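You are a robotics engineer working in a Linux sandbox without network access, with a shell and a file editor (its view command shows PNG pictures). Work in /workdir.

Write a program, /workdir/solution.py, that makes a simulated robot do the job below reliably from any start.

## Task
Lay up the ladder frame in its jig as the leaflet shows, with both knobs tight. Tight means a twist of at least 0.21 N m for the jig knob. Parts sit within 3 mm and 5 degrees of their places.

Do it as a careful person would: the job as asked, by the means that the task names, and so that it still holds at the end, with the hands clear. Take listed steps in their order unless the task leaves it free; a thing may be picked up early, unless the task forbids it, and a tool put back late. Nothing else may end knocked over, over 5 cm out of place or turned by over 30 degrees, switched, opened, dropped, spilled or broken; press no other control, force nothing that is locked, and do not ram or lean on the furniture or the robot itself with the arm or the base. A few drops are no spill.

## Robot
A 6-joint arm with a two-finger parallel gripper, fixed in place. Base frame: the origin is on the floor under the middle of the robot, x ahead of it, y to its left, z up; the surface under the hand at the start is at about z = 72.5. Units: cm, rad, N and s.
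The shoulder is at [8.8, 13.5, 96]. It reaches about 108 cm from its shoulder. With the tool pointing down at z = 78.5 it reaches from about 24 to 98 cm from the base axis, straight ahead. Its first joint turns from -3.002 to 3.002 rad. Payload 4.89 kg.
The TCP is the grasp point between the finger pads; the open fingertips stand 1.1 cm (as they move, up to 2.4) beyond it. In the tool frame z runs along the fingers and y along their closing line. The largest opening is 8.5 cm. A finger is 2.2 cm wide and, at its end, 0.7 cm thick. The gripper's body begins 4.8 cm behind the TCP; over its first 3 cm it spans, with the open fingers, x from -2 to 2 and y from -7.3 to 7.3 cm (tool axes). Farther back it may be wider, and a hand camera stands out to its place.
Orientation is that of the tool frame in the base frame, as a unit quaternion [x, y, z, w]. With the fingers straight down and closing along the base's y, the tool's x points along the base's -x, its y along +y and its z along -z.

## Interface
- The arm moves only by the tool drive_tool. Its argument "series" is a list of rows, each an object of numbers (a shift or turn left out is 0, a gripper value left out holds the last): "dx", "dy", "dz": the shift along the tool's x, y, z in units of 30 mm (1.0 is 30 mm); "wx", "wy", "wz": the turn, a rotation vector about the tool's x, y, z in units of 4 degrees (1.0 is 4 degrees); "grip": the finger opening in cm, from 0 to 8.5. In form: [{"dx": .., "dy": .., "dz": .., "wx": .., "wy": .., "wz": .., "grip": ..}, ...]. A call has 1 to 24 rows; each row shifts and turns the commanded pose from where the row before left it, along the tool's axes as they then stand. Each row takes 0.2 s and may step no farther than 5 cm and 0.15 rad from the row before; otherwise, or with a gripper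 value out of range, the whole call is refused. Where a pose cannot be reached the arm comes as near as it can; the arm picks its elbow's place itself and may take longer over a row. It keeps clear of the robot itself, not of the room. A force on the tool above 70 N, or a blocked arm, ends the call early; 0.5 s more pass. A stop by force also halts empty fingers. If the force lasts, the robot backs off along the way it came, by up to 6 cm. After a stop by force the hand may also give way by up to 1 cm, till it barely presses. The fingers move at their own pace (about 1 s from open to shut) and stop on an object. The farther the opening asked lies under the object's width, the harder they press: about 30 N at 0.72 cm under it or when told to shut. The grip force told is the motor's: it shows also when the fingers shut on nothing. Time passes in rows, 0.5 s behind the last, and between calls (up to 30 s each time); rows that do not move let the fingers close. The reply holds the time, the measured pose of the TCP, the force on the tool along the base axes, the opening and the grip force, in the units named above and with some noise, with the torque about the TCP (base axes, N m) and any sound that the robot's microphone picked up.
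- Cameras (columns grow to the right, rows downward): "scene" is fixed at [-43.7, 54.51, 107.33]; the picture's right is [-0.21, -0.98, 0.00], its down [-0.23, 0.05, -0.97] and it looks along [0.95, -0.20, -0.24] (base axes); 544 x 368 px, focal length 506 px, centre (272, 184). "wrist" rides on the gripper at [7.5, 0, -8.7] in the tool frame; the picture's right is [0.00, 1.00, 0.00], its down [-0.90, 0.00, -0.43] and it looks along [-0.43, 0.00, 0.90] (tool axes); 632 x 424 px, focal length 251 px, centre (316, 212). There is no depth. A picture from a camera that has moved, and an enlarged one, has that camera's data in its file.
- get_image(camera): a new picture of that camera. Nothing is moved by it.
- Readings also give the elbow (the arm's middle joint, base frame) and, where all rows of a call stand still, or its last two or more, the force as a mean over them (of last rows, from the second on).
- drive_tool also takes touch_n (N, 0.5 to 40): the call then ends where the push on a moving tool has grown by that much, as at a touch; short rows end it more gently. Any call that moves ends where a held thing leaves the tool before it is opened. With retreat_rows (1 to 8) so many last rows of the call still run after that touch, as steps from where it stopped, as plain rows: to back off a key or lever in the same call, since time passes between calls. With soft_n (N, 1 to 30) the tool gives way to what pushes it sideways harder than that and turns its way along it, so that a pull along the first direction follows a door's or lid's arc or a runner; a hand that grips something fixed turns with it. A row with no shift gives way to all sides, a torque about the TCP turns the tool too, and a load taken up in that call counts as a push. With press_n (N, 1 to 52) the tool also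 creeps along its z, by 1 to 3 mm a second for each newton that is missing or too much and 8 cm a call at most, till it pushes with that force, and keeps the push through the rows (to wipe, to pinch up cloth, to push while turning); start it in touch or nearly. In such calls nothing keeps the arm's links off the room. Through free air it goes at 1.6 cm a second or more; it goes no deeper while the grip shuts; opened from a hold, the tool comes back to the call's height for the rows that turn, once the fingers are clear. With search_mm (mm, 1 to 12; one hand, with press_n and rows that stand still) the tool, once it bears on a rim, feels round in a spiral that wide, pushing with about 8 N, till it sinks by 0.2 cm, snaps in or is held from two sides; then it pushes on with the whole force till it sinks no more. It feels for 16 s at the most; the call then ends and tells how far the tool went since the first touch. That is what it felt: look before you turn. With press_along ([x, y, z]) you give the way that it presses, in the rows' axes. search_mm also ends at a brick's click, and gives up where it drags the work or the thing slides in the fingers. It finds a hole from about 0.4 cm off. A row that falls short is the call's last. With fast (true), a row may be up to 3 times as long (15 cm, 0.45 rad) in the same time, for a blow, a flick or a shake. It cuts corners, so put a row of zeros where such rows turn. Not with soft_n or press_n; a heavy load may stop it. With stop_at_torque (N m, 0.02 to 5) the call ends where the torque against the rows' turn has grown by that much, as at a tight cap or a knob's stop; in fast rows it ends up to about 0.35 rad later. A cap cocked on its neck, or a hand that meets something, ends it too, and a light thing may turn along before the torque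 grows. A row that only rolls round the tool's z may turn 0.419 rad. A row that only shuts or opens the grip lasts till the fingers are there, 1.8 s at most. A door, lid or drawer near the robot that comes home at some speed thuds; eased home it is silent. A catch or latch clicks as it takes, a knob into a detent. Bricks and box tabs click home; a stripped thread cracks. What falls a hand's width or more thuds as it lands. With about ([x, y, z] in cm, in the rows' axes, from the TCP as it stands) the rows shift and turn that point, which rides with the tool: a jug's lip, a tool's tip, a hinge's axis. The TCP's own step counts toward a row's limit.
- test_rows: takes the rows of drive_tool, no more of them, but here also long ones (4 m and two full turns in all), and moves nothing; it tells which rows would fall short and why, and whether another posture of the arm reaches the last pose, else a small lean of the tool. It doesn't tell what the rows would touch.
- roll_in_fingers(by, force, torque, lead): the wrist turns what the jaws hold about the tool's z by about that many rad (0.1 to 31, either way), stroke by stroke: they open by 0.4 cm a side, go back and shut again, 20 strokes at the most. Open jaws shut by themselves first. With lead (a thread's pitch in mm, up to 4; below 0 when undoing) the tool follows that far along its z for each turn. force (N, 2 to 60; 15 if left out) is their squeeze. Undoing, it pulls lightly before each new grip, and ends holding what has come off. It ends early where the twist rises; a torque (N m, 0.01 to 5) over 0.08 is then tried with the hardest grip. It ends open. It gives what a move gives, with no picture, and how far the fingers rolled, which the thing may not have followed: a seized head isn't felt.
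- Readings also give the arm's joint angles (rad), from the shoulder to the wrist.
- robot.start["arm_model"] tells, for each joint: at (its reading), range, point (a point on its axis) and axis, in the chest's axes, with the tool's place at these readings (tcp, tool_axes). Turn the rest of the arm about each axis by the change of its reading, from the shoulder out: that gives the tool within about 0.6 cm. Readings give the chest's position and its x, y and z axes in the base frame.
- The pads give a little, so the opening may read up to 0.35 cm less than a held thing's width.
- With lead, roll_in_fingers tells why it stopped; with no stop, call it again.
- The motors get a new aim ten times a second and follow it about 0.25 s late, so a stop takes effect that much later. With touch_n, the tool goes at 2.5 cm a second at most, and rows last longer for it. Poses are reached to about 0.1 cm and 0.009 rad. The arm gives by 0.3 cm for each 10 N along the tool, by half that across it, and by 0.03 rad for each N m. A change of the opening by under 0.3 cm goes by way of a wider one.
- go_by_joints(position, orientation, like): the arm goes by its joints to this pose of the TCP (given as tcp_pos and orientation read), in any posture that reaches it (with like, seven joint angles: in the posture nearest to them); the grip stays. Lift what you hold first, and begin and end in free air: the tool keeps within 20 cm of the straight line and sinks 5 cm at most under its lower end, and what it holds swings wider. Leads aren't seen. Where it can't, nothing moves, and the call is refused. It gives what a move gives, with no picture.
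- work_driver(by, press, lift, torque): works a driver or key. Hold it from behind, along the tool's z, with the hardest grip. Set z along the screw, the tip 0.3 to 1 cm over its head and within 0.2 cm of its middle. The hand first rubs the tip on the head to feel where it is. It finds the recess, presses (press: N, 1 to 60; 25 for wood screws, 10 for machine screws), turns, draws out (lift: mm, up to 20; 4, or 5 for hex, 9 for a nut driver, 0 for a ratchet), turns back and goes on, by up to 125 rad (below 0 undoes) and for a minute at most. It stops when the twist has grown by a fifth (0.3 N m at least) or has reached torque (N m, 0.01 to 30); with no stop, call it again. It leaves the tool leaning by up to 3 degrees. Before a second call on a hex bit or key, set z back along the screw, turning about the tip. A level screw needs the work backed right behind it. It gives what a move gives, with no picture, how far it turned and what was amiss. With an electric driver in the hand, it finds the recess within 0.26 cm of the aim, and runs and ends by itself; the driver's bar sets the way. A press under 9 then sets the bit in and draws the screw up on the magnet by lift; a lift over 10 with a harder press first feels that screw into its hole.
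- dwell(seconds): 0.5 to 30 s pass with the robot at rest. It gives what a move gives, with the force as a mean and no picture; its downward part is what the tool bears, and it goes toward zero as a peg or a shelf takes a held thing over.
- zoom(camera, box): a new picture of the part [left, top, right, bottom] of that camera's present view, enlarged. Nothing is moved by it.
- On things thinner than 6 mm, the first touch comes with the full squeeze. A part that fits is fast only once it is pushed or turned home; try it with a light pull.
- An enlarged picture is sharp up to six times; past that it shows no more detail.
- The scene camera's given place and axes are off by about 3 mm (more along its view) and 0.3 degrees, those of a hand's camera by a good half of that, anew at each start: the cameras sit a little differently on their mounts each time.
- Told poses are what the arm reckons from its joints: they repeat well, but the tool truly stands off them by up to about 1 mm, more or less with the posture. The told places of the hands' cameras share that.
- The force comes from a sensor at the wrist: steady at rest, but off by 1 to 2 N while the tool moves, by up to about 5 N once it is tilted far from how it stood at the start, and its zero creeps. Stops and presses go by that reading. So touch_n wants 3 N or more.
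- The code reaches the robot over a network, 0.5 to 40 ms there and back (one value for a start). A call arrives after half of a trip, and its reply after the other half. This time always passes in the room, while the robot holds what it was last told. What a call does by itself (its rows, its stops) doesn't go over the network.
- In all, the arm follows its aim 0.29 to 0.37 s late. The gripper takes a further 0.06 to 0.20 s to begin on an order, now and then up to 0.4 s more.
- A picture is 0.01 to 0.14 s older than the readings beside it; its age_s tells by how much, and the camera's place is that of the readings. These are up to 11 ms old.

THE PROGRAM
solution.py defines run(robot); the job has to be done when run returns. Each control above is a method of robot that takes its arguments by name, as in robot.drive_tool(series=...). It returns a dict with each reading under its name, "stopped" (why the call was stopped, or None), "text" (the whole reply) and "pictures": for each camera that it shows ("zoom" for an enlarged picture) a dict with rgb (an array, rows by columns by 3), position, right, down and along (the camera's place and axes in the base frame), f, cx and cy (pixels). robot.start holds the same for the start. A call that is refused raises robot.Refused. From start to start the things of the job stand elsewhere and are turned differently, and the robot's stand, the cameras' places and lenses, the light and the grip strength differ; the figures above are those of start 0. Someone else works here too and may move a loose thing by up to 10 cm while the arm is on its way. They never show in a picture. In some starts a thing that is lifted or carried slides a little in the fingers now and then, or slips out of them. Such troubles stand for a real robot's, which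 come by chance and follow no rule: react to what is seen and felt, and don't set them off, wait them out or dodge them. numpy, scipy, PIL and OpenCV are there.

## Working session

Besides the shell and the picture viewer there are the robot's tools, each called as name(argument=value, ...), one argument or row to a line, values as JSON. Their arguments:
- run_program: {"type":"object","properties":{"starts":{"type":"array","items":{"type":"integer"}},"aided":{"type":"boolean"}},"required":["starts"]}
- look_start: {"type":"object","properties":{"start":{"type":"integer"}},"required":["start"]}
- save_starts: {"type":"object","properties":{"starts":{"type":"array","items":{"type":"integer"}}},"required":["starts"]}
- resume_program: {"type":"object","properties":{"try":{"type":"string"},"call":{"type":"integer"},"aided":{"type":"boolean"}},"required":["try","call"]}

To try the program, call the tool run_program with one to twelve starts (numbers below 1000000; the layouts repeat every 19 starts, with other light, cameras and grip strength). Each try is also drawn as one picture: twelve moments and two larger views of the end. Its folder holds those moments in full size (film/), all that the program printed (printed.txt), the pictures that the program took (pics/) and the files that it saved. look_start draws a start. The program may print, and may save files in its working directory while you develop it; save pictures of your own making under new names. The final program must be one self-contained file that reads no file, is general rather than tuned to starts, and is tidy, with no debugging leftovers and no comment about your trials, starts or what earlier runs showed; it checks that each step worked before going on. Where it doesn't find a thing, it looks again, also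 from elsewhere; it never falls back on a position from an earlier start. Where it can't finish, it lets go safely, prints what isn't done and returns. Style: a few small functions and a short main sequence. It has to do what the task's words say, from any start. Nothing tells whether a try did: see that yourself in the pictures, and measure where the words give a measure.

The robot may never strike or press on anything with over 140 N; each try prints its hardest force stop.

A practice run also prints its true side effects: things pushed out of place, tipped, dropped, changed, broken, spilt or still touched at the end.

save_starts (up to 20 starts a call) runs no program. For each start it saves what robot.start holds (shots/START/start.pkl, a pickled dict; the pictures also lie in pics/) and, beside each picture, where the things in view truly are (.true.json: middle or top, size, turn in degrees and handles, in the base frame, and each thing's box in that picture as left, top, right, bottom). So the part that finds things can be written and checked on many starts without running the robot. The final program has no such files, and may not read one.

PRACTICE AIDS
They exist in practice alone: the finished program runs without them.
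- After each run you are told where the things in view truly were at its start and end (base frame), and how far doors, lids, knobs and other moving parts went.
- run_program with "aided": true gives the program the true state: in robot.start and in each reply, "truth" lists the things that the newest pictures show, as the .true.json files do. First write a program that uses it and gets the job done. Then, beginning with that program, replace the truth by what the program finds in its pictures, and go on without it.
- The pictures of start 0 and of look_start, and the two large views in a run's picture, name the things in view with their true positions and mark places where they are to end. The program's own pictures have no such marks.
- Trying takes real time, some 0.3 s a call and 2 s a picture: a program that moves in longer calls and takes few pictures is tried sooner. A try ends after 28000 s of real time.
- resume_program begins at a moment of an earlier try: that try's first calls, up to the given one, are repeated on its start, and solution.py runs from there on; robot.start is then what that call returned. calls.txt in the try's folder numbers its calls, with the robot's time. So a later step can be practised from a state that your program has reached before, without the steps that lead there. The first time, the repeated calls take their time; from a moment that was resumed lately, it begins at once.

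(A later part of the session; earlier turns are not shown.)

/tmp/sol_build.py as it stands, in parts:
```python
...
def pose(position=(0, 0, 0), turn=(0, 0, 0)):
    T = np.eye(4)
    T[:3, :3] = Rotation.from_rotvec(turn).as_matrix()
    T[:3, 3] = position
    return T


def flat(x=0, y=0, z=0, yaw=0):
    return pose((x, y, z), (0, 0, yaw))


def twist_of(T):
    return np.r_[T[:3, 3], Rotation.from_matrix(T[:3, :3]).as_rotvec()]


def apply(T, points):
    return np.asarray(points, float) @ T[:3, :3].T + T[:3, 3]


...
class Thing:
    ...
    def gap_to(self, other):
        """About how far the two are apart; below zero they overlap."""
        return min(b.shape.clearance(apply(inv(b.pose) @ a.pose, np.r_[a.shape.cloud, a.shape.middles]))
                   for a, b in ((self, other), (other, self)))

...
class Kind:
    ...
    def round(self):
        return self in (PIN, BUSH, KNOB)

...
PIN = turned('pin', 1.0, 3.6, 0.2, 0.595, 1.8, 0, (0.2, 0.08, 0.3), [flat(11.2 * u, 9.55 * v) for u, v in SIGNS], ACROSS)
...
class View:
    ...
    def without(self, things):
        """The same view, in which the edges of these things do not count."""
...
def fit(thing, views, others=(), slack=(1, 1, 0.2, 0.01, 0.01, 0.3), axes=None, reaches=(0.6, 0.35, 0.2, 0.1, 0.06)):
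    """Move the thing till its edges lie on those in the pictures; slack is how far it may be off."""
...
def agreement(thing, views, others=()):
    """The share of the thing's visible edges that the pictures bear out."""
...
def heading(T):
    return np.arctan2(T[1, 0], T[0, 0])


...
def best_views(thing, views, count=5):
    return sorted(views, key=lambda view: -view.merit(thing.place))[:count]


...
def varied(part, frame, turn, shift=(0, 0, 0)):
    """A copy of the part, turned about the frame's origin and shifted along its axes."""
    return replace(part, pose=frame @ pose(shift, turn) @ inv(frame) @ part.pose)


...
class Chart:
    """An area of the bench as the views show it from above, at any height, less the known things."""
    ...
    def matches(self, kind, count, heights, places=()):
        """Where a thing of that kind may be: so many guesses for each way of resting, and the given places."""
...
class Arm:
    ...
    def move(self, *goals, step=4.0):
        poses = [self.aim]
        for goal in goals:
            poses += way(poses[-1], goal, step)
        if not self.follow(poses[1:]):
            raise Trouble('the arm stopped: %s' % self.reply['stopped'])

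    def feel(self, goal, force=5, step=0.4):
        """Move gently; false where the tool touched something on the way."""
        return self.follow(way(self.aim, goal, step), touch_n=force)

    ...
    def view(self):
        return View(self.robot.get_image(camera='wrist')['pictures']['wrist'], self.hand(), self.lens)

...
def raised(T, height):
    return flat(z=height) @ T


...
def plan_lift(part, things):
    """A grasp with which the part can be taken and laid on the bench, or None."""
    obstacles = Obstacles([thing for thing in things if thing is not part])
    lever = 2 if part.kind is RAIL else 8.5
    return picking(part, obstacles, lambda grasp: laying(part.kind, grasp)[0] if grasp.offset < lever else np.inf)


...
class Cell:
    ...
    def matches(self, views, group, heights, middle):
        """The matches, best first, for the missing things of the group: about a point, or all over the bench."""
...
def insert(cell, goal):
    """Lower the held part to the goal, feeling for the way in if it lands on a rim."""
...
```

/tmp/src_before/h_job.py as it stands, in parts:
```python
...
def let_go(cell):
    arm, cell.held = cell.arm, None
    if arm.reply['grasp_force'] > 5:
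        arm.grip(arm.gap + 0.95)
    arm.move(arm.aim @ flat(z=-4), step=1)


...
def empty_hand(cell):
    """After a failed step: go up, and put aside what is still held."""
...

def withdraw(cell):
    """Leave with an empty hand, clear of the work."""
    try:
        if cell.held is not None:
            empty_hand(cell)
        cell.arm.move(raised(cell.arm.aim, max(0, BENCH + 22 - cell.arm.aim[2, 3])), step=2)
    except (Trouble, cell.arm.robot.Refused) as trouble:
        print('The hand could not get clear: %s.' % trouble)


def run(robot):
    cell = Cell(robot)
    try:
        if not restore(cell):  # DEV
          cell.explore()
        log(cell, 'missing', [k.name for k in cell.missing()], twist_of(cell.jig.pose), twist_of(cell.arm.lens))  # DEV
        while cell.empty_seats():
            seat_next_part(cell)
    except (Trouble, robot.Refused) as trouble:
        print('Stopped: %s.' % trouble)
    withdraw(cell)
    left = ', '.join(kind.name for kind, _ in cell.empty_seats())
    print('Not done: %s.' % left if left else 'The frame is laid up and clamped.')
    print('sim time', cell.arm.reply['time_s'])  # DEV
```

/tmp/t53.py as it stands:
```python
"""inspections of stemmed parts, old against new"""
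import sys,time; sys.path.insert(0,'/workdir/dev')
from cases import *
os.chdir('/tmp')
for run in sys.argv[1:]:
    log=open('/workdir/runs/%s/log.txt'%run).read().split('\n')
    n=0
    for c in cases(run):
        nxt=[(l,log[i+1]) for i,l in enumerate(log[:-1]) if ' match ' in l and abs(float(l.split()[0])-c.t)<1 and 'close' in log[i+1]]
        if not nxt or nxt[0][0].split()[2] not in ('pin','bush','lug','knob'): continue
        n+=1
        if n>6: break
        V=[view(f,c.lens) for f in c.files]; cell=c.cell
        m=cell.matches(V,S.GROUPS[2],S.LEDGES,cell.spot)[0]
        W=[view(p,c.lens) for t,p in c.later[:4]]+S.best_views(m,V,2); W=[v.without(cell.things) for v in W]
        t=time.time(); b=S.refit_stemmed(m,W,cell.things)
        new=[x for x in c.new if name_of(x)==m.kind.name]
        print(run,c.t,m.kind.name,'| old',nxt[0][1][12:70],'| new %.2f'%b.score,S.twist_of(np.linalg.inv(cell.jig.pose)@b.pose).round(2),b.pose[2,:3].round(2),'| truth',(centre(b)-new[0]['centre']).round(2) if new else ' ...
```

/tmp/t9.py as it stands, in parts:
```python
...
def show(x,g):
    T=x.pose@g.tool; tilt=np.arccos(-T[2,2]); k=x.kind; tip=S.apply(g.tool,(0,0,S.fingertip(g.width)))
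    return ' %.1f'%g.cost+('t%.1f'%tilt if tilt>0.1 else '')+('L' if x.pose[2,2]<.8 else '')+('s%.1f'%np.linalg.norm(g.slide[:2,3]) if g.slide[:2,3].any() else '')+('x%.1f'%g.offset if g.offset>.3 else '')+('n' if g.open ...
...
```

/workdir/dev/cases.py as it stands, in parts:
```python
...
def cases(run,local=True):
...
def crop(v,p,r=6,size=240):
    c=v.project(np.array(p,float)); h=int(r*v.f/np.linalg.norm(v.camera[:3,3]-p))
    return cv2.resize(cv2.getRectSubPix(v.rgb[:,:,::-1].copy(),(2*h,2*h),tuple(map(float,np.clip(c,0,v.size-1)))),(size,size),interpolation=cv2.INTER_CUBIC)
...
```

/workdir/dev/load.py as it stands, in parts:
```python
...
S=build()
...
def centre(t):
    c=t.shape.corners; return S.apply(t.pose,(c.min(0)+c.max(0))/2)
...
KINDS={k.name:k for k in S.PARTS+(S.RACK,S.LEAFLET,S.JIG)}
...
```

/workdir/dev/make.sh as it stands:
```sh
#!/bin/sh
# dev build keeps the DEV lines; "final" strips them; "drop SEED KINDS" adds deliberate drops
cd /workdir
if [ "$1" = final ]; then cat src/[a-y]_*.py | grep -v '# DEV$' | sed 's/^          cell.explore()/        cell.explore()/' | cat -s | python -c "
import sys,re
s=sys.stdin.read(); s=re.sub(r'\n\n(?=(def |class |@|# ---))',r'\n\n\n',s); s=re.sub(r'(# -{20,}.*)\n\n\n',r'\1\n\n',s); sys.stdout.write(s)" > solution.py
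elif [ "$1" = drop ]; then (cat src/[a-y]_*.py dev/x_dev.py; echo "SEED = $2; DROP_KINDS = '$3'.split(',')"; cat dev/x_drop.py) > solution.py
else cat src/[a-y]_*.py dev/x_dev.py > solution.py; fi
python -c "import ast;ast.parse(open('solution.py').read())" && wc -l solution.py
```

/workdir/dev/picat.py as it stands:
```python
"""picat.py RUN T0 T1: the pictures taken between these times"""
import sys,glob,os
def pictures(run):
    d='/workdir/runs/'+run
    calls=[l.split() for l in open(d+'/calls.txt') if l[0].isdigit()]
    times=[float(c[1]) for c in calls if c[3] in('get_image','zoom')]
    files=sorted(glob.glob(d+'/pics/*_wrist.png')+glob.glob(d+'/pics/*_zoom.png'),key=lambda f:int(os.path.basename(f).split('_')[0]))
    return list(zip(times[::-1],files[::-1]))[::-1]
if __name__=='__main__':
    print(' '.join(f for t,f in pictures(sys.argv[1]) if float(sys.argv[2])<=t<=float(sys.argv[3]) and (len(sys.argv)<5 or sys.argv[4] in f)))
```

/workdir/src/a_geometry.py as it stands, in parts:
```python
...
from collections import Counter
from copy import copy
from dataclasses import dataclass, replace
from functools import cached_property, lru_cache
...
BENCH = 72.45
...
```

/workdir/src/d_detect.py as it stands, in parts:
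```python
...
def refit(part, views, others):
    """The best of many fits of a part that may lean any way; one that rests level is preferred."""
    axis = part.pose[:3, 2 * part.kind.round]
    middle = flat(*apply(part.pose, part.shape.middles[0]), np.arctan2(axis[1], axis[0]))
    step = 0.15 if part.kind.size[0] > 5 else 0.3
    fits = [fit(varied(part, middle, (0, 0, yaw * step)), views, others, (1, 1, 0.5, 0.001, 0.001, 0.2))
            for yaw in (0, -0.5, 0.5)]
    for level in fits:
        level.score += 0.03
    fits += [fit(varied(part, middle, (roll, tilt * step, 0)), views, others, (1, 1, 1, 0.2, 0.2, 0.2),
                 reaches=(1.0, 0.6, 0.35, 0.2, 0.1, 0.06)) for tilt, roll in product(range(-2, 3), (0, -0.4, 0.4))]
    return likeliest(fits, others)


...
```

```bash
cd /workdir; cat > /tmp/t59.py <<'E'
import sys,time; sys.path.insert(0,'/workdir/dev')
from cases import *
from itertools import product
from dataclasses import replace
os.chdir('/tmp')
rows=[r for r in pickle.load(open('/tmp/bars.pkl','rb')) if r[0]=='024_start17'][:1]
for run,t,k,T,sc,truth,files,lens,things in rows:
    things=[S.Thing(KINDS[n].shape,P,KINDS[n],1.0) for n,P in things]; part=S.Thing(KINDS[k].shape,T,KINDS[k],sc)
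    W=[view(p,lens).without(things) for p in files]
    axis = part.pose[:3, 0]
    middle = S.flat(*S.apply(part.pose, part.shape.middles[0]), np.arctan2(axis[1], axis[0]))
    for reaches in (1.0, 0.6, 0.35, 0.2, 0.1, 0.06),(1.6,1.0, 0.6, 0.35, 0.2, 0.1, 0.06):
      for dz in 0,-1,1:
        print(len(reaches),dz,[ '%.2f'%S.fit(S.varied(part,middle,(roll,0,0),(0,0,dz)),W,things,(1, 1, 1, 0.2, 0.2, 0.2),reaches=reaches).score for roll in (-.8,-.4,0,.4,.8)])
E
python /tmp/t59.py
```

```text
6 0 ['0.46', '0.73', '0.60', '0.64', '0.50']
6 -1 ['0.63', '0.62', '0.62', '0.63', '0.48']
6 1 ['0.46', '0.57', '0.50', '0.63', '0.50']
7 0 ['0.57', '0.73', '0.49', '0.86', '0.48']
7 -1 ['0.61', '0.73', '0.64', '0.86', '0.46']
7 1 ['0.42', '0.74', '0.50', '0.51', '0.51']
```

```bash
cd /workdir; python - <<'E'
s=open('src/d_detect.py').read()
old='''    fits += [fit(varied(part, middle, (roll, tilt * step, 0)), views, others, (1, 1, 1, 0.2, 0.2, 0.2),
                 reaches=(1.0, 0.6, 0.35, 0.2, 0.1, 0.06)) for tilt, roll in product(range(-2, 3), (0, -0.4, 0.4))]
'''
new='''    for tilt, roll, reach in product(range(-2, 3), (0, -0.4, 0.4), (0.9, 1.6)):
        fits.append(fit(varied(part, middle, (roll, tilt * step, 0)), views, others, (1, 1, 1, 0.2, 0.2, 0.2),
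                        reaches=np.geomspace(reach, 0.06, 7)))
'''
assert old in s
open('src/d_detect.py','w').write(s.replace(old,new))
E
export OMP_NUM_THREADS=1 OPENBLAS_NUM_THREADS=1; (python /tmp/t58.py 0 > /tmp/a.txt & python /tmp/t58.py 1 > /tmp/b.txt; wait); sort /tmp/a.txt /tmp/b.txt
(python /tmp/t53.py 018_start2 020_start8 023_start114 023_start118 > /tmp/a.txt & python /tmp/t53.py 022_start16 023_start120 024_start9 > /tmp/b.txt; wait); cat /tmp/a.txt /tmp/b.txt | cut -c1-220
```

```text
018_start1 2259.3 rail 0.74 -> 0.86 [-0.06 -0.06 -0.05] tilt 7 6 8.4s
018_start1 2484.1 rail 0.73 -> 0.87 [-0.12 -0.05 -0.04] tilt 10 10 9.0s
018_start2 1264.0 rail 0.43 -> 0.89 [-0.08  0.08 -0.07] tilt 20 160 7.9s
018_start2 1392.2 rail 0.75 -> 0.91 [-0.02  0.06 -0.17] tilt 90 90 9.1s
021_start14 305.7 rail 0.55 -> 0.86 [-0.01 -0.01 -0.18] tilt 67 116 8.8s
021_start15 231.9 rail 0.74 -> 0.80 [-0.    0.05  0.03] tilt 85 96 8.6s
021_start16 258.5 rail 0.67 -> 0.86 [-0.01 -0.1   0.03] tilt 87 86 8.2s
021_start16 342.8 rail 0.76 -> 0.84 [ 0.02 -0.08 -0.09] tilt 90 90 9.1s
022_start16 688.2 end tube 0.71 -> 0.81 [ 0.01 -0.13 -0.08] tilt 12 12 5.5s
022_start16 756.4 end tube 0.59 -> 0.87 [ 0.02 -0.07 -0.03] tilt 16 16 5.1s
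022_start16 891.2 clamp 0.52 -> 0.94 [ 0.02 -0.18 -0.08] tilt 7 0 4.4s
024_start17 365.7 rail 0.57 -> 0.86 [-0.08 -0.03 -0.15] tilt 54 52 9.1s
024_start17 595.9 rail 0.86 -> 0.90 [-0.01 -0.02 -0.03] tilt 91 90 6.6s
018_start2 117.2 pin | old  0.76 [  3.94 -14.2   -2.55  -2.16   0.13   2.16] [-1.  0. | new 0.76 [  3.94 -14.2   -2.55  -2.16   0.13   2.16] [-1.  0.  0.] | truth [-0.05  0.08 -0.02] 90 6.5s
018_start2 311.3 pin | old  0.34 [ 3.68 -9.75  3.42 -0.12  2.97 -0.31] [-0.15 -0.21 - | new 0.83 [  4.27 -10.38   1.9    0.     0.    -3.08] [ 0. -0.  1.] | truth [-0.06  0.04  0.03] 0 5.9s
018_start2 443.5 pin | old  0.51 [-12.17  23.94  -2.47  -2.16   0.13   2.16] [-1.  0. | new 0.51 [-12.17  23.94  -2.47  -2.16   0.13   2.16] [-1.  0.  0.] | truth [12.06 36.63 -5.24] 0 5.8s
018_start2 624.7 pin | old  0.5 [-12.03  26.12  -2.52  -2.11   0.22   2.11] [-1. -0.  | new 0.51 [-12.41  26.16  -2.66  -1.6    0.11   2.55] [-0.9  -0.01  0.43] | truth [ 8.93 38.51 -3.34] 90 5.6s
018_start2 669.3 pin | old  0.49 [-12.41  26.18  -2.63   1.51  -0.42  -2.48] [-0.83   | new 0.49 [-12.39  26.31  -2.38   1.56  -0.41  -2.36] [-0.84  0.39  0.37] | truth [ 8.99 38.59 -3.11] 90 5.6s
018_start2 704.6 pin | old  0.33 [ 5.96 31.24 -2.41 -2.2   0.05  2.2 ] [-1. -0. -0.] | new 0.35 [ 5.8  31.28 -2.43  2.15  0.15 -2.15] [-1.  0.  0.] | truth [25.18 29.13 -3.5 ] 90 5.1s
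020_start8 258.2 pin | old  0.61 [-37.66 -13.11  -2.52   1.79   0.69  -1.78] [-1.     | new 0.66 [-37.82 -12.95  -2.55   1.65   1.19  -2.01] [-0.91 -0.41  0.01] | truth   5.8s
023_start114 533.9 bush | old  0.8 [-20.91 -10.56  -2.58   0.05   1.39  -0.06] [-0.98  0 | new 0.80 [-20.91 -10.56  -2.58   0.05   1.39  -0.06] [-0.98  0.    0.18] | truth   5.6s
023_start114 584.8 bush | old  0.8 [-20.91 -10.55  -2.6    0.05   1.39  -0.06] [-0.98 -0 | new 0.80 [-20.91 -10.55  -2.6    0.05   1.39  -0.06] [-0.98 -0.    0.18] | truth   5.8s
023_start118 307.0 pin | old  0.57 [-41.26   0.58  -2.5    2.16   0.13  -2.16] [-1.  0. | new 0.69 [-43.09   0.26  -2.49  -0.2    1.56   0.2 ] [-1. -0.  0.] | truth   5.8s
023_start118 474.7 pin | old  0.68 [-47.51  -3.41  -2.58  -1.93   0.51   1.93] [-1.  0. | new 0.68 [-47.51  -3.41  -2.58  -1.93   0.51   1.93] [-1.  0. -0.] | truth   5.5s
022_start16 891.2 bush | old  0.72 [-18.67 -12.75  -2.66  -2.01   0.     2.41] [-0.98   | new 0.72 [-18.67 -12.75  -2.66  -2.01   0.     2.41] [-0.98  0.    0.18] | truth [ 0.11 -0.02 -0.12] 82 5.9s
022_start16 987.0 bush | old  0.81 [ 19.69 -14.13  -2.68  -1.46   0.78   1.75] [-0.98   | new 0.81 [ 19.69 -14.13  -2.68  -1.46   0.78   1.75] [-0.98  0.    0.18] | truth [-0.07 -0.1  -0.13] 82 6.3s
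022_start16 1072.3 bush | old  0.7 [13.53 -8.49  3.45  0.29  1.37 -0.35] [-0.98  0.    0 | new 0.70 [13.53 -8.49  3.45  0.29  1.37 -0.35] [-0.98 -0.    0.18] | truth [-0.01 -0.02 -0.1 ] 82 6.7s
022_start16 1163.3 bush | old  0.74 [14.73  5.96  4.75 -0.    0.   -0.07] [-0.  0.  1.] | new 0.75 [14.73  5.96  4.76  0.    0.    2.95] [ 0. -0.  1.] | truth [-0.04 -0.07 -0.24] 0 5.8s
022_start16 1226.7 lug | old  0.74 [ 6.66  3.84  1.44  0.72 -1.33 -2.39] [-0.28  0.85   | new 0.74 [ 6.67  3.84  1.45  0.72 -1.34 -2.39] [-0.28  0.86  0.44] | truth [ 0.04 -0.09 -0.08] 66 7.4s
022_start16 1297.7 lug | old  0.55 [27.72  8.43  2.26 -0.02  0.43  0.42] [-0.41  0.07   | new 0.79 [28.02  8.53  1.42 -0.31  1.55  0.31] [-1.  0. -0.] | truth [-0.05 -0.06 -0.12] 90 6.6s
023_start120 485.0 bush | old  0.79 [39.87 -5.46 -2.59  0.09  1.39 -0.11] [-0.98  0.     | new 0.79 [39.87 -5.46 -2.59  0.09  1.39 -0.11] [-0.98  0.    0.18] | truth   5.7s
024_start9 228.2 pin | old  0.75 [-13.52   6.33   1.05  -0.39   1.54   0.39] [-1. -0. | new 0.75 [-13.52   6.33   1.05  -0.39   1.54   0.39] [-1. -0.  0.] | truth [-0.02  0.04 -0.01] 90 6.1s
024_start9 313.6 pin | old  0.78 [ 18.36 -14.36  -2.58  -0.17   1.56   0.17] [-1. -0. | new 0.78 [ 18.36 -14.36  -2.58  -0.17   1.56   0.17] [-1. -0. -0.] | truth [-0.01  0.03 -0.03] 90 6.1s
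```

```bash
cd /workdir; cat > /tmp/t60.py <<'E'
import sys,time; sys.path.insert(0,'/tmp'); sys.path.insert(0,'/workdir/dev')
from t42 import *
from t9 import show
from t55 import plan
inv=np.linalg.inv
n=0
for c in cases('024_start18',False):
    if c.t<315: continue
    n+=1
    if n>6: break
    cell=c.cell; V=[view(f,c.lens) for f in c.files]
    pin=S.Thing(S.PIN.shape,S.pose((84.4,36.6,S.BENCH+3.6),(np.pi,0,0)),S.PIN,1)
    B=S.best_views(pin,V)
    S.fit(pin,B,cell.things,(1,1,.01,.001,.001,.1)); print(c.t,len(V),'plain %.2f'%pin.score,'masked %.2f'%S.agreement(pin,[v.without(cell.things) for v in B],cell.things),S.twist_of(inv(cell.jig.pose)@pin.pose),[round(S.agreement(pin,[v],cell.things),2) for v in B], 'gap',min(pin.gap_to(t) for t in cell.things))
    if n==2:
        cv2.imwrite('/tmp/m.png',np.hstack([crop(v,centre(pin),6,300) for v in B])); g=S.plan_lift(pin,cell.things+[pin]); print(g and show(pin,g))
    for name,known in ('masked',cell.things),('open',[t for t in cell.things if t.kind is not S.LEAFLET]):
        chart=S.Chart(V,S.flat(*cell.spot[:2],S.BENCH,S.heading(cell.jig.pose)),(64,64),cell.things); chart.views=[v.without(known) for v in V]
        ms=sorted(chart.matches(S.PIN,4,S.LEDGES),key=lambda t:-t.score)
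        print('  ',name,[('%.2f'%m.score,round(np.linalg.norm(centre(m)-centre(pin)),1)) for m in ms[:8]])
E
python /tmp/t60.py
```

```text
318.9 3 plain 0.41 masked 0.17 [13.916 18.278 -0.     2.9    1.207 -0.001] [0.39, 0.37, 0.36] gap -0.9713378190431863
   masked [('0.40', np.float64(32.9)), ('0.39', np.float64(32.7)), ('0.38', np.float64(30.8)), ('0.36', np.float64(33.9)), ('0.33', np.float64(24.5)), ('0.30', np.float64(42.2)), ('0.29', np.float64(44.6)), ('0.28', np.float64(32.6))]
   open [('0.40', np.float64(32.9)), ('0.39', np.float64(32.7)), ('0.38', np.float64(30.8)), ('0.36', np.float64(33.9)), ('0.34', np.float64(2.4)), ('0.33', np.float64(24.4)), ('0.33', np.float64(24.5)), ('0.31', np.float64(24.6))]
417.2 13 plain 0.34 masked 0.14 [13.947 18.179  0.001  2.904  1.198 -0.001] [0.37, 0.27, 0.28, 0.33, 0.37] gap -0.9718528352743201
 4.5t0.7Ls2.0z0.8
   masked [('0.44', np.float64(33.5)), ('0.43', np.float64(33.8)), ('0.43', np.float64(31.8)), ('0.40', np.float64(32.5)), ('0.38', np.float64(31.8)), ('0.35', np.float64(33.4)), ('0.32', np.float64(34.6)), ('0.32', np.float64(38.7))]
   open [('0.44', np.float64(33.5)), ('0.43', np.float64(33.8)), ('0.43', np.float64(31.8)), ('0.40', np.float64(32.5)), ('0.38', np.float64(31.8)), ('0.37', np.float64(21.3)), ('0.36', np.float64(24.5)), ('0.35', np.float64(33.4))]
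503.8 3 plain 0.41 masked 0.17 [13.86  18.282 -0.     2.9    1.207 -0.001] [0.37, 0.37, 0.4] gap -0.9714732506647126
   masked [('0.31', np.float64(31.0)), ('0.30', np.float64(26.6)), ('0.28', np.float64(25.5)), ('0.28', np.float64(31.9)), ('0.28', np.float64(31.5)), ('0.28', np.float64(28.8)), ('0.27', np.float64(26.6)), ('0.27', np.float64(30.7))]
   open [('0.37', np.float64(25.3)), ('0.35', np.float64(20.6)), ('0.31', np.float64(31.0)), ('0.30', np.float64(26.6)), ('0.30', np.float64(24.4)), ('0.29', np.float64(7.1)), ('0.29', np.float64(12.3)), ('0.28', np.float64(25.5))]
600.7 13 plain 0.36 masked 0.15 [13.846 18.258  0.001  2.901  1.205 -0.001] [0.37, 0.25, 0.32, 0.3, 0.42] gap -0.972068182083631
   masked [('0.45', np.float64(32.6)), ('0.44', np.float64(33.4)), ('0.43', np.float64(31.9)), ('0.39', np.float64(32.9)), ('0.39', np.float64(31.9)), ('0.38', np.float64(32.9)), ('0.38', np.float64(34.0)), ('0.38', np.float64(33.1))]
   open [('0.45', np.float64(32.6)), ('0.44', np.float64(33.4)), ('0.43', np.float64(31.9)), ('0.39', np.float64(32.9)), ('0.39', np.float64(31.9)), ('0.38', np.float64(32.9)), ('0.38', np.float64(34.0)), ('0.38', np.float64(33.1))]
677.5 3 plain 0.41 masked 0.17 [13.827 18.227  0.     2.906  1.194 -0.001] [0.42, 0.25, 0.46] gap -0.9717814489467749
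   masked [('0.33', np.float64(30.4)), ('0.31', np.float64(43.0)), ('0.29', np.float64(31.6)), ('0.27', np.float64(43.0)), ('0.26', np.float64(26.2)), ('0.26', np.float64(26.8)), ('0.25', np.float64(43.7)), ('0.25', np.float64(26.1))]
   open [('0.33', np.float64(30.4)), ('0.31', np.float64(43.0)), ('0.30', np.float64(2.1)), ('0.29', np.float64(31.6)), ('0.27', np.float64(43.0)), ('0.26', np.float64(24.0)), ('0.26', np.float64(26.2)), ('0.25', np.float64(26.7))]
758.9 13 plain 0.39 masked 0.16 [13.889 18.247  0.     2.899  1.21  -0.001] [0.41, 0.3, 0.31, 0.43, 0.0] gap -0.9718484167768531
   masked [('0.41', np.float64(33.6)), ('0.37', np.float64(33.2)), ('0.36', np.float64(31.8)), ('0.35', np.float64(31.7)), ('0.32', np.float64(38.0)), ('0.31', np.float64(38.5)), ('0.31', np.float64(32.8)), ('0.28', np.float64(30.5))]
   open [('0.43', np.float64(32.0)), ('0.41', np.float64(33.6)), ('0.37', np.float64(33.2)), ('0.36', np.float64(3.9)), ('0.36', np.float64(31.8)), ('0.35', np.float64(21.3)), ('0.35', np.float64(31.7)), ('0.33', np.float64(13.0))]
```

View /tmp/m.png

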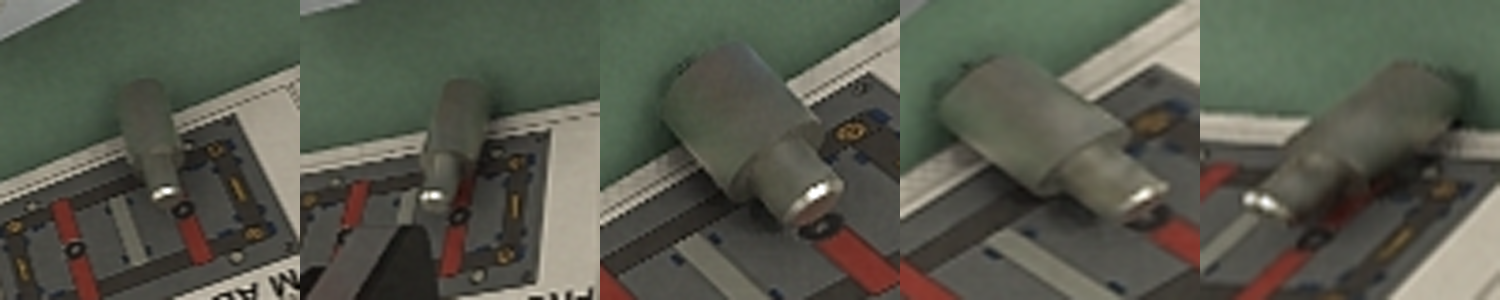

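```bash
cd /workdir; python - <<'E'
s=open('src/h_job.py').read()
old=s[s.index('def withdraw'):s.index('def run(')]
new='''def withdraw(cell):
    """Leave with an empty hand, clear of the work. What cannot be put aside is lowered where it hangs."""
    arm = cell.arm
    with suppress(Trouble, arm.robot.Refused):
        if cell.held is not None:
            empty_hand(cell)
    try:
        if cell.held is not None:
            arm.feel(raised(arm.aim, BENCH + 2.5 - arm.aim[2, 3]))
            let_go(cell)
        arm.move(raised(arm.aim, max(0, BENCH + 22 - arm.aim[2, 3])), step=2)
    except (Trouble, arm.robot.Refused) as trouble:
        print('The hand could not get clear: %s.' % trouble)


'''
open('src/h_job.py','w').write(s.replace(old,new))
s=open('src/a_geometry.py').read()
s=s.replace("from copy import copy\n","from contextlib import suppress\nfrom copy import copy\n")
open('src/a_geometry.py','w').write(s)
E
cat dev/resume.py; awk '$2>355 && $2<366' runs/024_start17/calls.txt | cut -c1-100
```

```text
"""usage: resume.py TRY TIME  -> builds solution.py with the state saved last before TIME and prints the call to resume from"""
import sys,glob,pickle,os
d='/workdir/runs/'+sys.argv[1]; t=float(sys.argv[2])
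files=sorted(glob.glob(d+'/**/state_*.pkl',recursive=True),key=os.path.basename)
f=[x for x in files if float(x[-10:-4])<=t][-1]; t=float(f[-10:-4])
os.system('sh /workdir/dev/make.sh '+' '.join(repr(a) for a in sys.argv[3:]))
s=open('/workdir/solution.py').read().replace('STATE = None','STATE = %r'%(pickle.load(open(f,'rb')),))
open('/workdir/solution.py','w').write(s)
calls=[l.split() for l in open(d+'/calls.txt') if l[0].isdigit()]
print('state',t,'call',[c for c in calls if abs(float(c[1])-t)<.11 and c[3] not in('get_image','zoom')][-1])
216 357.5 s drive_tool
217 358.9 s drive_tool
218 361.8 s drive_tool
219 361.8 s get_image
220 363.8 s drive_tool
221 363.8 s get_image
222 365.7 s drive_tool
223 365.7 s get_image
```

```bash
cd /workdir; python dev/resume.py 024_start17 345
```

```text
1510 solution.py
state 339.2 call ['204', '339.2', 's', 'drive_tool']
```

resume_program(
  try="024_start17",
  call=217,
  aided=true,
)

```text
start 17: the program ran to its end; ended at 1288 s after 406 calls; force stops 0; side effects: none; picture: runs/025_start17/film.png
truly, at the start (base frame, cm): jig pin middle [78.1, 29.0, 75.2], turned -85.0 degrees; flanged bush middle [95.5, 37.0, 74.3], turned 91.0 degrees; jig pin middle [86.0, -3.1, 75.2], turned 132.0 degrees; flanged bush middle [83.1, 29.9, 75.0], turned -104.0 degrees; jig pin middle [98.0, 17.1, 75.2], turned -139.0 degrees; flanged bush middle [97.8, 28.6, 74.3], turned -75.0 degrees; jig pin middle [52.0, 22.6, 75.2], turned 71.0 degrees; flanged bush middle [96.1, 22.5, 74.3], turned -60.0 degrees; side rail middle [39.1, 50.6, 73.7], turned 45.0 degrees; slotted end tube middle [17.9, 58.4, 73.7], turned -122.0 degrees; lifting lug middle [81.7, 20.9, 76.2], turned -45.0 degrees; bridge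 clamp middle [39.6, 33.0, 73.1], turned -47.0 degrees; side rail middle [37.3, 62.9, 73.7], turned 40.0 degrees; slotted end tube middle [32.5, 76.1, 73.7], turned 27.0 degrees; lifting lug middle [84.9, 24.0, 76.2], turned -45.0 degrees; bridge clamp middle [53.6, 13.0, 73.1], turned 144.0 degrees
truly, at the end (base frame, cm): jig pin middle [57.2, 51.8, 77.0], turned -57.0 degrees; flanged bush middle [73.6, 32.2, 78.1], turned 156.0 degrees; jig pin middle [59.5, 22.4, 77.0], turned 163.0 degrees; flanged bush middle [43.2, 42.1, 78.1], turned -52.0 degrees; jig pin middle [73.0, 36.0, 77.0], turned 48.0 degrees; flanged bush middle [63.3, 21.8, 78.1], turned -75.0 degrees; jig pin middle [43.7, 38.2, 77.0], turned -162.0 degrees; flanged bush middle [53.4, 52.2, 78.1], turned -54.0 degrees; side rail middle [63.5, 42.2, 77.3], turned -45.0 degrees; slotted end tube middle [47.9, 47.5, 77.3], turned -135.0 degrees; lifting lug middle [47.9, 47.5, 79.3], turned 45.0 degrees; bridge clamp middle [63.6, 31.9, 79.2], turned 45.0 degrees; side rail middle [53.2, 31.9, 77.3], turned -45.0 degrees; slotted end tube middle [68.7, 26.7, 77.3], turned 45.0 degrees; lifting lug middle [68.7, 26.7, 79.3], turned 45.0 degrees; bridge clamp middle [53.1, 42.3, 79.2], turned -135.0 degrees
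Trying again: the rail is not where it was.
Trying again: the part slipped out of the fingers.
The frame is laid up and clamped.
sim time 1287.7
```

```bash
cd /workdir; head -45 runs/025_start17/log.txt | cut -c1-170; sh dev/make.sh drop 11 "rail,lug,clamp,knob"
```

```text
 359 missing [] [58.28 37.14 76.06  0.   -0.   -0.78] [-0.15 -0.02  0.2  -0.    0.    0.  ]
 364 seen rail 0.07 [ 0.03 -0.    0.    0.    0.   -0.  ] grasp 0.29 2.5 [-23.15  -4.04   0.26  -2.23   2.22   0.  ]
 364 TROUBLE the rail is not where it was 4.52 [ 35.62  47.35 103.18] 
 371 match rail 0.46 [-10.17   4.64   1.25   1.53   0.4    0.4 ]
 386   close 0.87 [-9.25  2.99  0.93 -0.93 -0.24  0.48] [-0.   -0.81  0.58]
 417 seen rail 0.82 [ 0.06  0.05  0.07  0.   -0.    0.  ] grasp 4.16 2.5 [-10.75   1.15   4.28  -0.59   2.79   1.  ]
 425 grip 2.52 24.9 [-0.01  0.05  0.   -0.   -0.01  0.  ] [1.7, 1.5, 0.4] [-0.07, 0.16, -0.01]
 433 TROUBLE the part slipped out of the fingers 0.0 [45.48 50.11 88.48]  | stopped in row 8: the held thing left the tool; the commanded pose is now the measured one
 442 match rail 0.6 [-9.45  2.68  0.   -0.    0.    0.52]
 458   close 0.89 [-8.87  1.72  0.61 -0.52 -0.14  0.51] [ 0.   -0.51  0.86]
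 475 seen rail 0.89 [-0.07 -0.03 -0.02 -0.   -0.    0.  ] grasp 2.19 2.5 [-7.68  4.79  4.13  0.53 -2.66  0.88]
 482 grip 2.52 24.9 [ 0.05 -0.04  0.03 -0.    0.01  0.01] [-1.2, 2.3, 1.8] [0.09, -0.37, -0.01]
 486 in hand 0.92 0.92 [-0.01 -0.03  0.    0.    0.   -0.01] 2.52 [-0.5, 0.4, -3.1] [-0.19, -0.23, -0.02]
 486 host 0.88 [-0.01 -0.01  0.03]
 488 in hand 0.92 0.92 [-0.01 -0.01  0.   -0.    0.   -0.  ] 2.52 [-1.1, 0.4, -3.3] [-0.19, -0.29, -0.04]
 488 host 0.89 [-0.01  0.    0.05]
 492 down [-0.05  0.02  0.51] [-0.9, 2.9, -1.9] [-0.09, -0.21, 0.02]
 496 searched [-0.07  0.07 -0.14] [0.0, 0.4, -0.8]  | stopped in row 3: it sank and bears again, or is held from two sides; the commanded pose is now the measured one
 497 pushed [-0.5, 0.4, -2.5] stopped in row 2: the force on the tool changed by as much as was asked; the commanded pose now lies on the row's line, as far along as the 
 503 PLACED rail 0.93 0.63 [-0.16  0.07  0.06 -0.   -0.01  0.  ]
 508 seen rail 0.88 [-0.02 -0.02  0.   -0.   -0.   -0.  ] grasp 0.29 2.5 [-33.1    3.32   0.26   2.11  -2.32   0.  ]
 517 grip 2.48 24.8 [-0.08 -0.02 -0.08  0.    0.    0.  ] [-0.9, 0.5, 0.8] [0.15, -0.17, 0.03]
 524 in hand 0.84 0.84 [ 0.06 -0.02  0.01 -0.   -0.01 -0.01] 2.48 [-0.4, -0.1, -4.0] [0.02, -0.07, 0.01]
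 524 host 0.8 [ 0.06 -0.01  0.02]
 525 in hand 0.87 0.87 [ 0.05 -0.04  0.01 -0.   -0.01  0.01] 2.48 [0.0, 0.2, -4.0] [-0.04, -0.03, 0.01]
 525 host 0.81 [ 0.05 -0.01  0.02]
 529 down [-0.08  0.04  0.28] [0.1, 0.2, -2.4] [-0.03, -0.06, -0.03]
 530 pushed [1.4, 2.5, -3.2] None
 537 PLACED rail 0.9 0.6 [-0.01 -0.12  0.14  0.    0.02 -0.  ]
 542 seen end tube 0.89 [-0.1  -0.02 -0.   -0.   -0.    0.  ] grasp 0.06 2.5 [-43.64 -13.6   -0.54  -2.46   1.95   0.  ]
 549 grip 2.48 25.0 [ 0.01 -0.04 -0.1   0.   -0.    0.  ] [0.1, 0.1, 0.6] [0.01, -0.07, 0.01]
 556 in hand 0.87 0.87 [-0.03 -0.01 -0.01  0.    0.    0.  ] 2.48 [-0.8, 0.5, -1.3] [-0.07, -0.11, 0.01]
 556 host 0.85 [0.08 0.   0.02]
 557 in hand 0.88 0.88 [-0.02  0.03  0.01  0.    0.01  0.  ] 2.48 [0.3, 0.0, -0.7] [0.0, 0.03, 0.02]
 557 host 0.88 [0.08 0.02 0.01]
 561 down [0.01 0.07 0.05] [-0.5, 0.7, 0.8] [-0.16, -0.03, 0.01]
 566 PLACED end tube 0.89 0.78 [ 0.02 -0.03  0.23  0.   -0.03  0.  ]
 569 PLACED end tube 0.92 0.55 [ 0.1   0.01  0.13  0.02 -0.01  0.  ]
 574 seen end tube 0.89 [ 0.04 -0.01 -0.    0.    0.   -0.  ] grasp 0.13 2.5 [-45.81   9.3   -0.55   1.85  -2.54   0.  ]
 581 grip 2.48 24.9 [ 0.03  0.    0.06 -0.   -0.    0.  ] [-0.4, 0.3, 1.0] [-0.14, -0.04, 0.01]
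 591 in hand 0.87 0.87 [-0.1   0.04 -0.04  0.    0.   -0.  ] 2.48 [-0.3, 0.6, -1.0] [-0.09, -0.04, 0.01]
 591 host 0.86 [0.02 0.06 0.02]
 592 in hand 0.89 0.89 [ 0.01 -0.02 -0.    0.   -0.01 -0.  ] 2.48 [-0.1, 0.5, -1.0] [-0.07, -0.01, 0.0]
 592 host 0.88 [0.03 0.03 0.02]
 596 down [-0.05  0.01 -0.13] [-0.8, -0.2, 2.6] [0.15, -0.15, 0.04]
1553 solution.py
```

run_program(
  starts=[3,6,10,12],
  aided=true,
)

```text
start 3: the program ran to its end; ended at 2038 s after 966 calls; force stops 0; side effects: none; picture: runs/026_start3/film.png
truly, at the start (base frame, cm): jig pin middle [39.0, 27.4, 75.2], turned 77.0 degrees; flanged bush middle [84.2, 43.0, 74.3], turned -98.0 degrees; jig pin middle [54.2, 16.4, 76.4], turned -30.0 degrees; flanged bush middle [93.0, 14.7, 74.3], turned 91.0 degrees; jig pin middle [71.9, 18.4, 75.2], turned 123.0 degrees; flanged bush middle [80.3, 39.1, 74.3], turned -88.0 degrees; jig pin middle [93.3, 3.5, 75.2], turned 104.0 degrees; flanged bush middle [79.4, 28.3, 74.3], turned 47.0 degrees; side rail middle [40.3, 52.3, 73.7], turned 45.0 degrees; slotted end tube middle [18.3, 63.2, 73.7], turned 44.0 degrees; lifting lug middle [85.2, 23.4, 76.2], turned -44.0 degrees; bridge clamp middle [39.9, 34.8, 73.1], turned -51.0 degrees; side rail middle [37.4, 57.6, 73.7], turned 40.0 degrees; slotted end tube middle [37.0, 83.0, 73.7], turned -38.0 degrees; lifting lug middle [88.4, 26.6, 76.2], turned -44.0 degrees; bridge clamp middle [54.0, 17.2, 73.1], turned -57.0 degrees
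truly, at the end (base frame, cm): jig pin middle [43.6, 38.3, 77.0], turned 93.0 degrees; flanged bush middle [53.5, 52.4, 78.1], turned -83.0 degrees; jig pin middle [57.2, 51.8, 77.0], turned -2.0 degrees; flanged bush middle [73.6, 32.3, 78.1], turned 150.0 degrees; jig pin middle [59.5, 22.4, 77.0], turned 141.0 degrees; flanged bush middle [43.1, 42.0, 78.1], turned -54.0 degrees; jig pin middle [73.1, 36.0, 77.0], turned 121.0 degrees; flanged bush middle [63.3, 21.9, 78.1], turned 107.0 degrees; side rail middle [53.2, 32.0, 77.3], turned 135.0 degrees; slotted end tube middle [47.8, 47.6, 77.3], turned 45.0 degrees; lifting lug middle [47.8, 47.6, 79.3], turned -134.0 degrees; bridge clamp middle [63.6, 31.8, 79.2], turned -135.0 degrees; side rail middle [63.5, 42.3, 77.3], turned -45.0 degrees; slotted end tube middle [68.8, 26.7, 77.3], turned -135.0 degrees; lifting lug middle [68.8, 26.8, 79.3], turned 45.0 degrees; bridge clamp middle [53.1, 42.3, 79.2], turned 45.0 degrees
Trying again: dropped on purpose.
Trying again: the fingers did not get the rail.
Trying again: the rail is not where it was.
Trying again: dropped on purpose.
Trying again: dropped on purpose.
Trying again: dropped on purpose.
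Trying again: dropped on purpose.
Trying again: dropped on purpose.
Trying again: dropped on purpose.
Trying again: no part for the next seat can be taken.
Trying again: no part for the next seat can be taken.
Trying again: no part for the next seat can be taken.
Trying again: no part for the next seat can be taken.
Trying again: no part for the next seat can be taken.
Trying again: no part for the next seat can be taken.
Trying again: no part for the next seat can be taken.
Trying again: no part for the next seat can be taken.
Trying again: no part for the next seat can be taken.
Trying again: no part for the next seat can be taken.
Trying again: no part for the next seat can be taken.
Trying again: no part for the next seat can be taken.
Trying again: no part for the next seat can be taken.
Trying again: no part for the next seat can be taken.
Trying again: no part for the next seat can be taken.
GAVE UP a knob could not be seated
Stopped: a knob could not be seated.
Not done: knob, knob.
sim time 2038.3

start 6: the program ran to its end; ended at 2492 s after 1121 calls; force stops 0; side effects: none; picture: runs/026_start6/film.png
truly, at the start (base frame, cm): jig pin middle [71.7, 3.5, 75.2], turned 146.0 degrees; flanged bush middle [42.4, 27.5, 74.3], turned -146.0 degrees; jig pin middle [51.1, 12.8, 75.2], turned -70.0 degrees; flanged bush middle [77.7, 41.1, 74.3], turned 133.0 degrees; jig pin middle [74.3, 33.9, 75.2], turned 48.0 degrees; flanged bush middle [29.0, 30.0, 74.3], turned -50.0 degrees; jig pin middle [38.3, 19.2, 75.2], turned 70.0 degrees; flanged bush middle [77.7, 0.9, 74.3], turned 141.0 degrees; side rail middle [28.0, 53.9, 73.7], turned 46.0 degrees; slotted end tube middle [5.5, 67.8, 73.7], turned 92.0 degrees; lifting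 lug middle [71.1, 24.4, 76.2], turned -45.0 degrees; bridge clamp middle [30.8, 37.1, 73.1], turned -33.0 degrees; side rail middle [28.9, 65.5, 73.7], turned 51.0 degrees; slotted end tube middle [22.5, 78.0, 73.7], turned 94.0 degrees; lifting lug middle [74.2, 27.6, 76.2], turned -45.0 degrees; bridge clamp middle [43.3, 20.6, 73.1], turned -45.0 degrees
truly, at the end (base frame, cm): jig pin middle [62.4, 39.5, 77.0], turned -169.0 degrees; flanged bush middle [63.1, 35.8, 78.1], turned -147.0 degrees; jig pin middle [48.9, 26.0, 77.0], turned -47.0 degrees; flanged bush middle [42.9, 55.9, 78.1], turned 128.0 degrees; jig pin middle [46.6, 55.3, 77.0], turned 73.0 degrees; flanged bush middle [32.6, 45.6, 78.1], turned -19.0 degrees; jig pin middle [33.1, 41.8, 77.0], turned 112.0 degrees; flanged bush middle [52.8, 25.4, 78.1], turned 173.0 degrees; side rail middle [53.0, 45.8, 77.3], turned -45.0 degrees; slotted end tube middle [58.1, 30.2, 77.3], turned 45.0 degrees; lifting lug middle [58.1, 30.2, 79.3], turned 45.0 degrees; bridge clamp middle [53.0, 35.5, 79.2], turned 44.0 degrees; side rail middle [42.6, 35.5, 77.3], turned -45.0 degrees; slotted end tube middle [37.3, 51.1, 77.3], turned 45.0 degrees; lifting lug middle [66.1, 28.5, 74.2], turned 135.0 degrees; bridge clamp middle [42.5, 45.8, 79.2], turned 45.0 degrees
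Trying again: dropped on purpose.
Trying again: the fingers met something by the rail.
Trying again: dropped on purpose.
Trying again: the part slipped out of the fingers.
Trying again: dropped on purpose.
Trying again: dropped on purpose.
Trying again: dropped on purpose.
Trying again: dropped on purpose.
Trying again: dropped on purpose.
Trying again: dropped on purpose.
Trying again: the knob did not come tight.
Trying again: the knob has slid too far in the fingers.
Trying again: the knob has slid too far in the fingers.
Trying again: the knob did not come tight.
Trying again: the knob has slid too far in the fingers.
Trying again: the knob did not come tight.
Trying again: the knob has slid too far in the fingers.
Trying again: the knob has slid too far in the fingers.
Trying again: the knob did not come tight.
Trying again: the knob has slid too far in the fingers.
Trying again: the knob has slid too far in the fingers.
Trying again: the knob has slid too far in the fingers.
Trying again: the knob has slid too far in the fingers.
Trying again: the knob has slid too far in the fingers.
Trying again: the knob has slid too far in the fingers.
GAVE UP a knob could not be seated
Stopped: a knob could not be seated.
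Not done: knob.
sim time 2491.6

start 10: the program ran to its end; ended at 1860 s after 876 calls; force stops 0; side effects: none; picture: runs/026_start10/film.png
truly, at the start (base frame, cm): jig pin middle [47.7, 26.7, 76.4], turned -86.0 degrees; flanged bush middle [67.8, 51.4, 74.3], turned 119.0 degrees; jig pin middle [61.4, 6.6, 75.2], turned -159.0 degrees; flanged bush middle [81.1, 12.0, 74.3], turned -49.0 degrees; jig pin middle [79.3, -0.8, 75.2], turned 140.0 degrees; flanged bush middle [71.7, 46.3, 74.3], turned -67.0 degrees; jig pin middle [86.3, 30.5, 75.2], turned 46.0 degrees; flanged bush middle [77.5, 34.9, 74.3], turned 148.0 degrees; side rail middle [36.7, 55.2, 73.7], turned 47.0 degrees; slotted end tube middle [22.3, 59.0, 73.7], turned 45.0 degrees; lifting lug middle [77.2, 22.2, 76.2], turned -48.0 degrees; bridge clamp middle [47.1, 21.1, 73.1], turned -46.0 degrees; side rail middle [37.4, 66.7, 73.7], turned -134.0 degrees; slotted end tube middle [19.5, 67.3, 73.7], turned 1.0 degrees; lifting lug middle [80.6, 25.2, 76.2], turned -48.0 degrees; bridge clamp middle [52.6, 22.3, 73.1], turned -47.0 degrees
truly, at the end (base frame, cm): jig pin middle [40.1, 41.8, 77.0], turned -70.0 degrees; flanged bush middle [39.5, 45.6, 78.1], turned 148.0 degrees; jig pin middle [55.9, 26.0, 77.0], turned -131.0 degrees; flanged bush middle [70.1, 35.8, 78.1], turned 13.0 degrees; jig pin middle [69.5, 39.5, 77.0], turned 169.0 degrees; flanged bush middle [49.9, 55.9, 78.1], turned -66.0 degrees; jig pin middle [53.7, 55.4, 77.0], turned 77.0 degrees; flanged bush middle [59.7, 25.4, 78.1], turned -168.0 degrees; side rail middle [49.6, 35.5, 77.3], turned -45.0 degrees; slotted end tube middle [44.4, 51.1, 77.3], turned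 45.0 degrees; lifting lug middle [44.5, 51.1, 79.3], turned -135.0 degrees; bridge clamp middle [49.6, 45.9, 79.2], turned 45.0 degrees; side rail middle [60.0, 45.8, 77.3], turned 135.0 degrees; slotted end tube middle [65.2, 30.2, 77.3], turned 45.0 degrees; lifting lug middle [68.8, 25.2, 72.8], turned -45.0 degrees; bridge clamp middle [60.0, 35.4, 79.2], turned 45.0 degrees
Trying again: dropped on purpose.
Trying again: the rail is not where it was.
Trying again: the fingers met something by the rail.
Trying again: the part slipped out of the fingers.
Trying again: dropped on purpose.
Trying again: the part slipped out of the fingers.
Trying again: the part slipped out of the fingers.
Trying again: dropped on purpose.
Trying again: no part for the next seat can be taken.
Trying again: no part for the next seat can be taken.
Trying again: no part for the next seat can be taken.
Trying again: no part for the next seat can be taken.
Trying again: no part for the next seat can be taken.
Trying again: no part for the next seat can be taken.
Trying again: no part for the next seat can be taken.
Trying again: no part for the next seat can be taken.
Trying again: no part for the next seat can be taken.
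Trying again: no part for the next seat can be taken.
Trying again: no part for the next seat can be taken.
Trying again: no part for the next seat can be taken.
Trying again: no part for the next seat can be taken.
Trying again: no part for the next seat can be taken.
Trying again: no part for the next seat can be taken.
GAVE UP a lug could not be seated
Trying again: dropped on purpose.
Trying again: dropped on purpose.
Trying again: dropped on purpose.
Trying again: dropped on purpose.
The frame is laid up and clamped.
sim time 1860.0

start 12: the program ran to its end; ended at 2137 s after 1002 calls; force stops 0; side effects: none; picture: runs/026_start12/film.png
truly, at the start (base frame, cm): jig pin middle [62.6, 15.1, 75.2], turned -42.0 degrees; flanged bush middle [90.7, 7.9, 74.3], turned 163.0 degrees; jig pin middle [56.9, 27.1, 75.2], turned 123.0 degrees; flanged bush middle [64.6, 7.9, 74.3], turned 58.0 degrees; jig pin middle [46.2, 27.9, 75.2], turned 13.0 degrees; flanged bush middle [65.4, 60.4, 74.3], turned -45.0 degrees; jig pin middle [94.7, 31.6, 75.2], turned -61.0 degrees; flanged bush middle [89.5, 33.2, 75.0], turned -52.0 degrees; side rail middle [41.7, 61.6, 73.7], turned 47.0 degrees; slotted end tube middle [24.4, 71.1, 73.7], turned 71.0 degrees; lifting lug middle [82.1, 29.4, 76.2], turned -41.0 degrees; bridge clamp middle [39.6, 39.4, 73.1], turned -50.0 degrees; side rail middle [36.0, 65.3, 73.7], turned 50.0 degrees; slotted end tube middle [32.4, 85.4, 73.7], turned -72.0 degrees; lifting lug middle [85.0, 32.8, 76.2], turned -41.0 degrees; bridge clamp middle [53.9, 24.2, 73.1], turned -45.0 degrees
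truly, at the end (base frame, cm): jig pin middle [59.5, 29.5, 77.0], turned -26.0 degrees; flanged bush middle [53.4, 59.4, 78.1], turned -174.0 degrees; jig pin middle [57.2, 58.9, 77.0], turned 123.0 degrees; flanged bush middle [63.2, 28.9, 78.1], turned -143.0 degrees; jig pin middle [43.7, 45.3, 77.0], turned 28.0 degrees; flanged bush middle [73.6, 39.3, 78.1], turned 7.0 degrees; jig pin middle [73.0, 43.1, 77.0], turned -48.0 degrees; flanged bush middle [43.1, 49.2, 78.1], turned -22.0 degrees; side rail middle [63.5, 49.3, 77.3], turned -45.0 degrees; slotted end tube middle [48.0, 54.6, 77.3], turned 45.0 degrees; lifting lug middle [56.2, 51.1, 76.4], turned 73.0 degrees; bridge clamp middle [63.6, 39.0, 79.2], turned 45.0 degrees; side rail middle [53.2, 39.1, 77.3], turned 135.0 degrees; slotted end tube middle [68.8, 33.8, 77.3], turned -135.0 degrees; lifting lug middle [68.8, 33.8, 79.3], turned 45.0 degrees; bridge clamp middle [53.2, 49.4, 79.2], turned 45.0 degrees
Trying again: the part slipped out of the fingers.
Trying again: dropped on purpose.
Trying again: dropped on purpose.
Trying again: the fingers did not get the rail.
Trying again: the rail is not where it was.
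Trying again: the part slipped out of the fingers.
Trying again: the part slipped out of the fingers.
Trying again: the part slipped out of the fingers.
Trying again: dropped on purpose.
Trying again: no part for the next seat can be taken.
Trying again: no part for the next seat can be taken.
Trying again: no part for the next seat can be taken.
Trying again: no part for the next seat can be taken.
Trying again: no part for the next seat can be taken.
Trying again: no part for the next seat can be taken.
Trying again: no part for the next seat can be taken.
Trying again: no part for the next seat can be taken.
Trying again: no part for the next seat can be taken.
Trying again: no part for the next seat can be taken.
Trying again: no part for the next seat can be taken.
Trying again: no part for the next seat can be taken.
Trying again: no part for the next seat can be taken.
Trying again: no part for the next seat can be taken.
Trying again: no part for the next seat can be taken.
GAVE UP a lug could not be seated
Trying again: dropped on purpose.
Trying again: no part for the next seat can be taken.
Trying again: no part for the next seat can be taken.
Trying again: dropped on purpose.
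Trying again: dropped on purpose.
Trying again: dropped on purpose.
Trying again: dropped on purpose.
The frame is laid up and clamped.
sim time 2137.3
```

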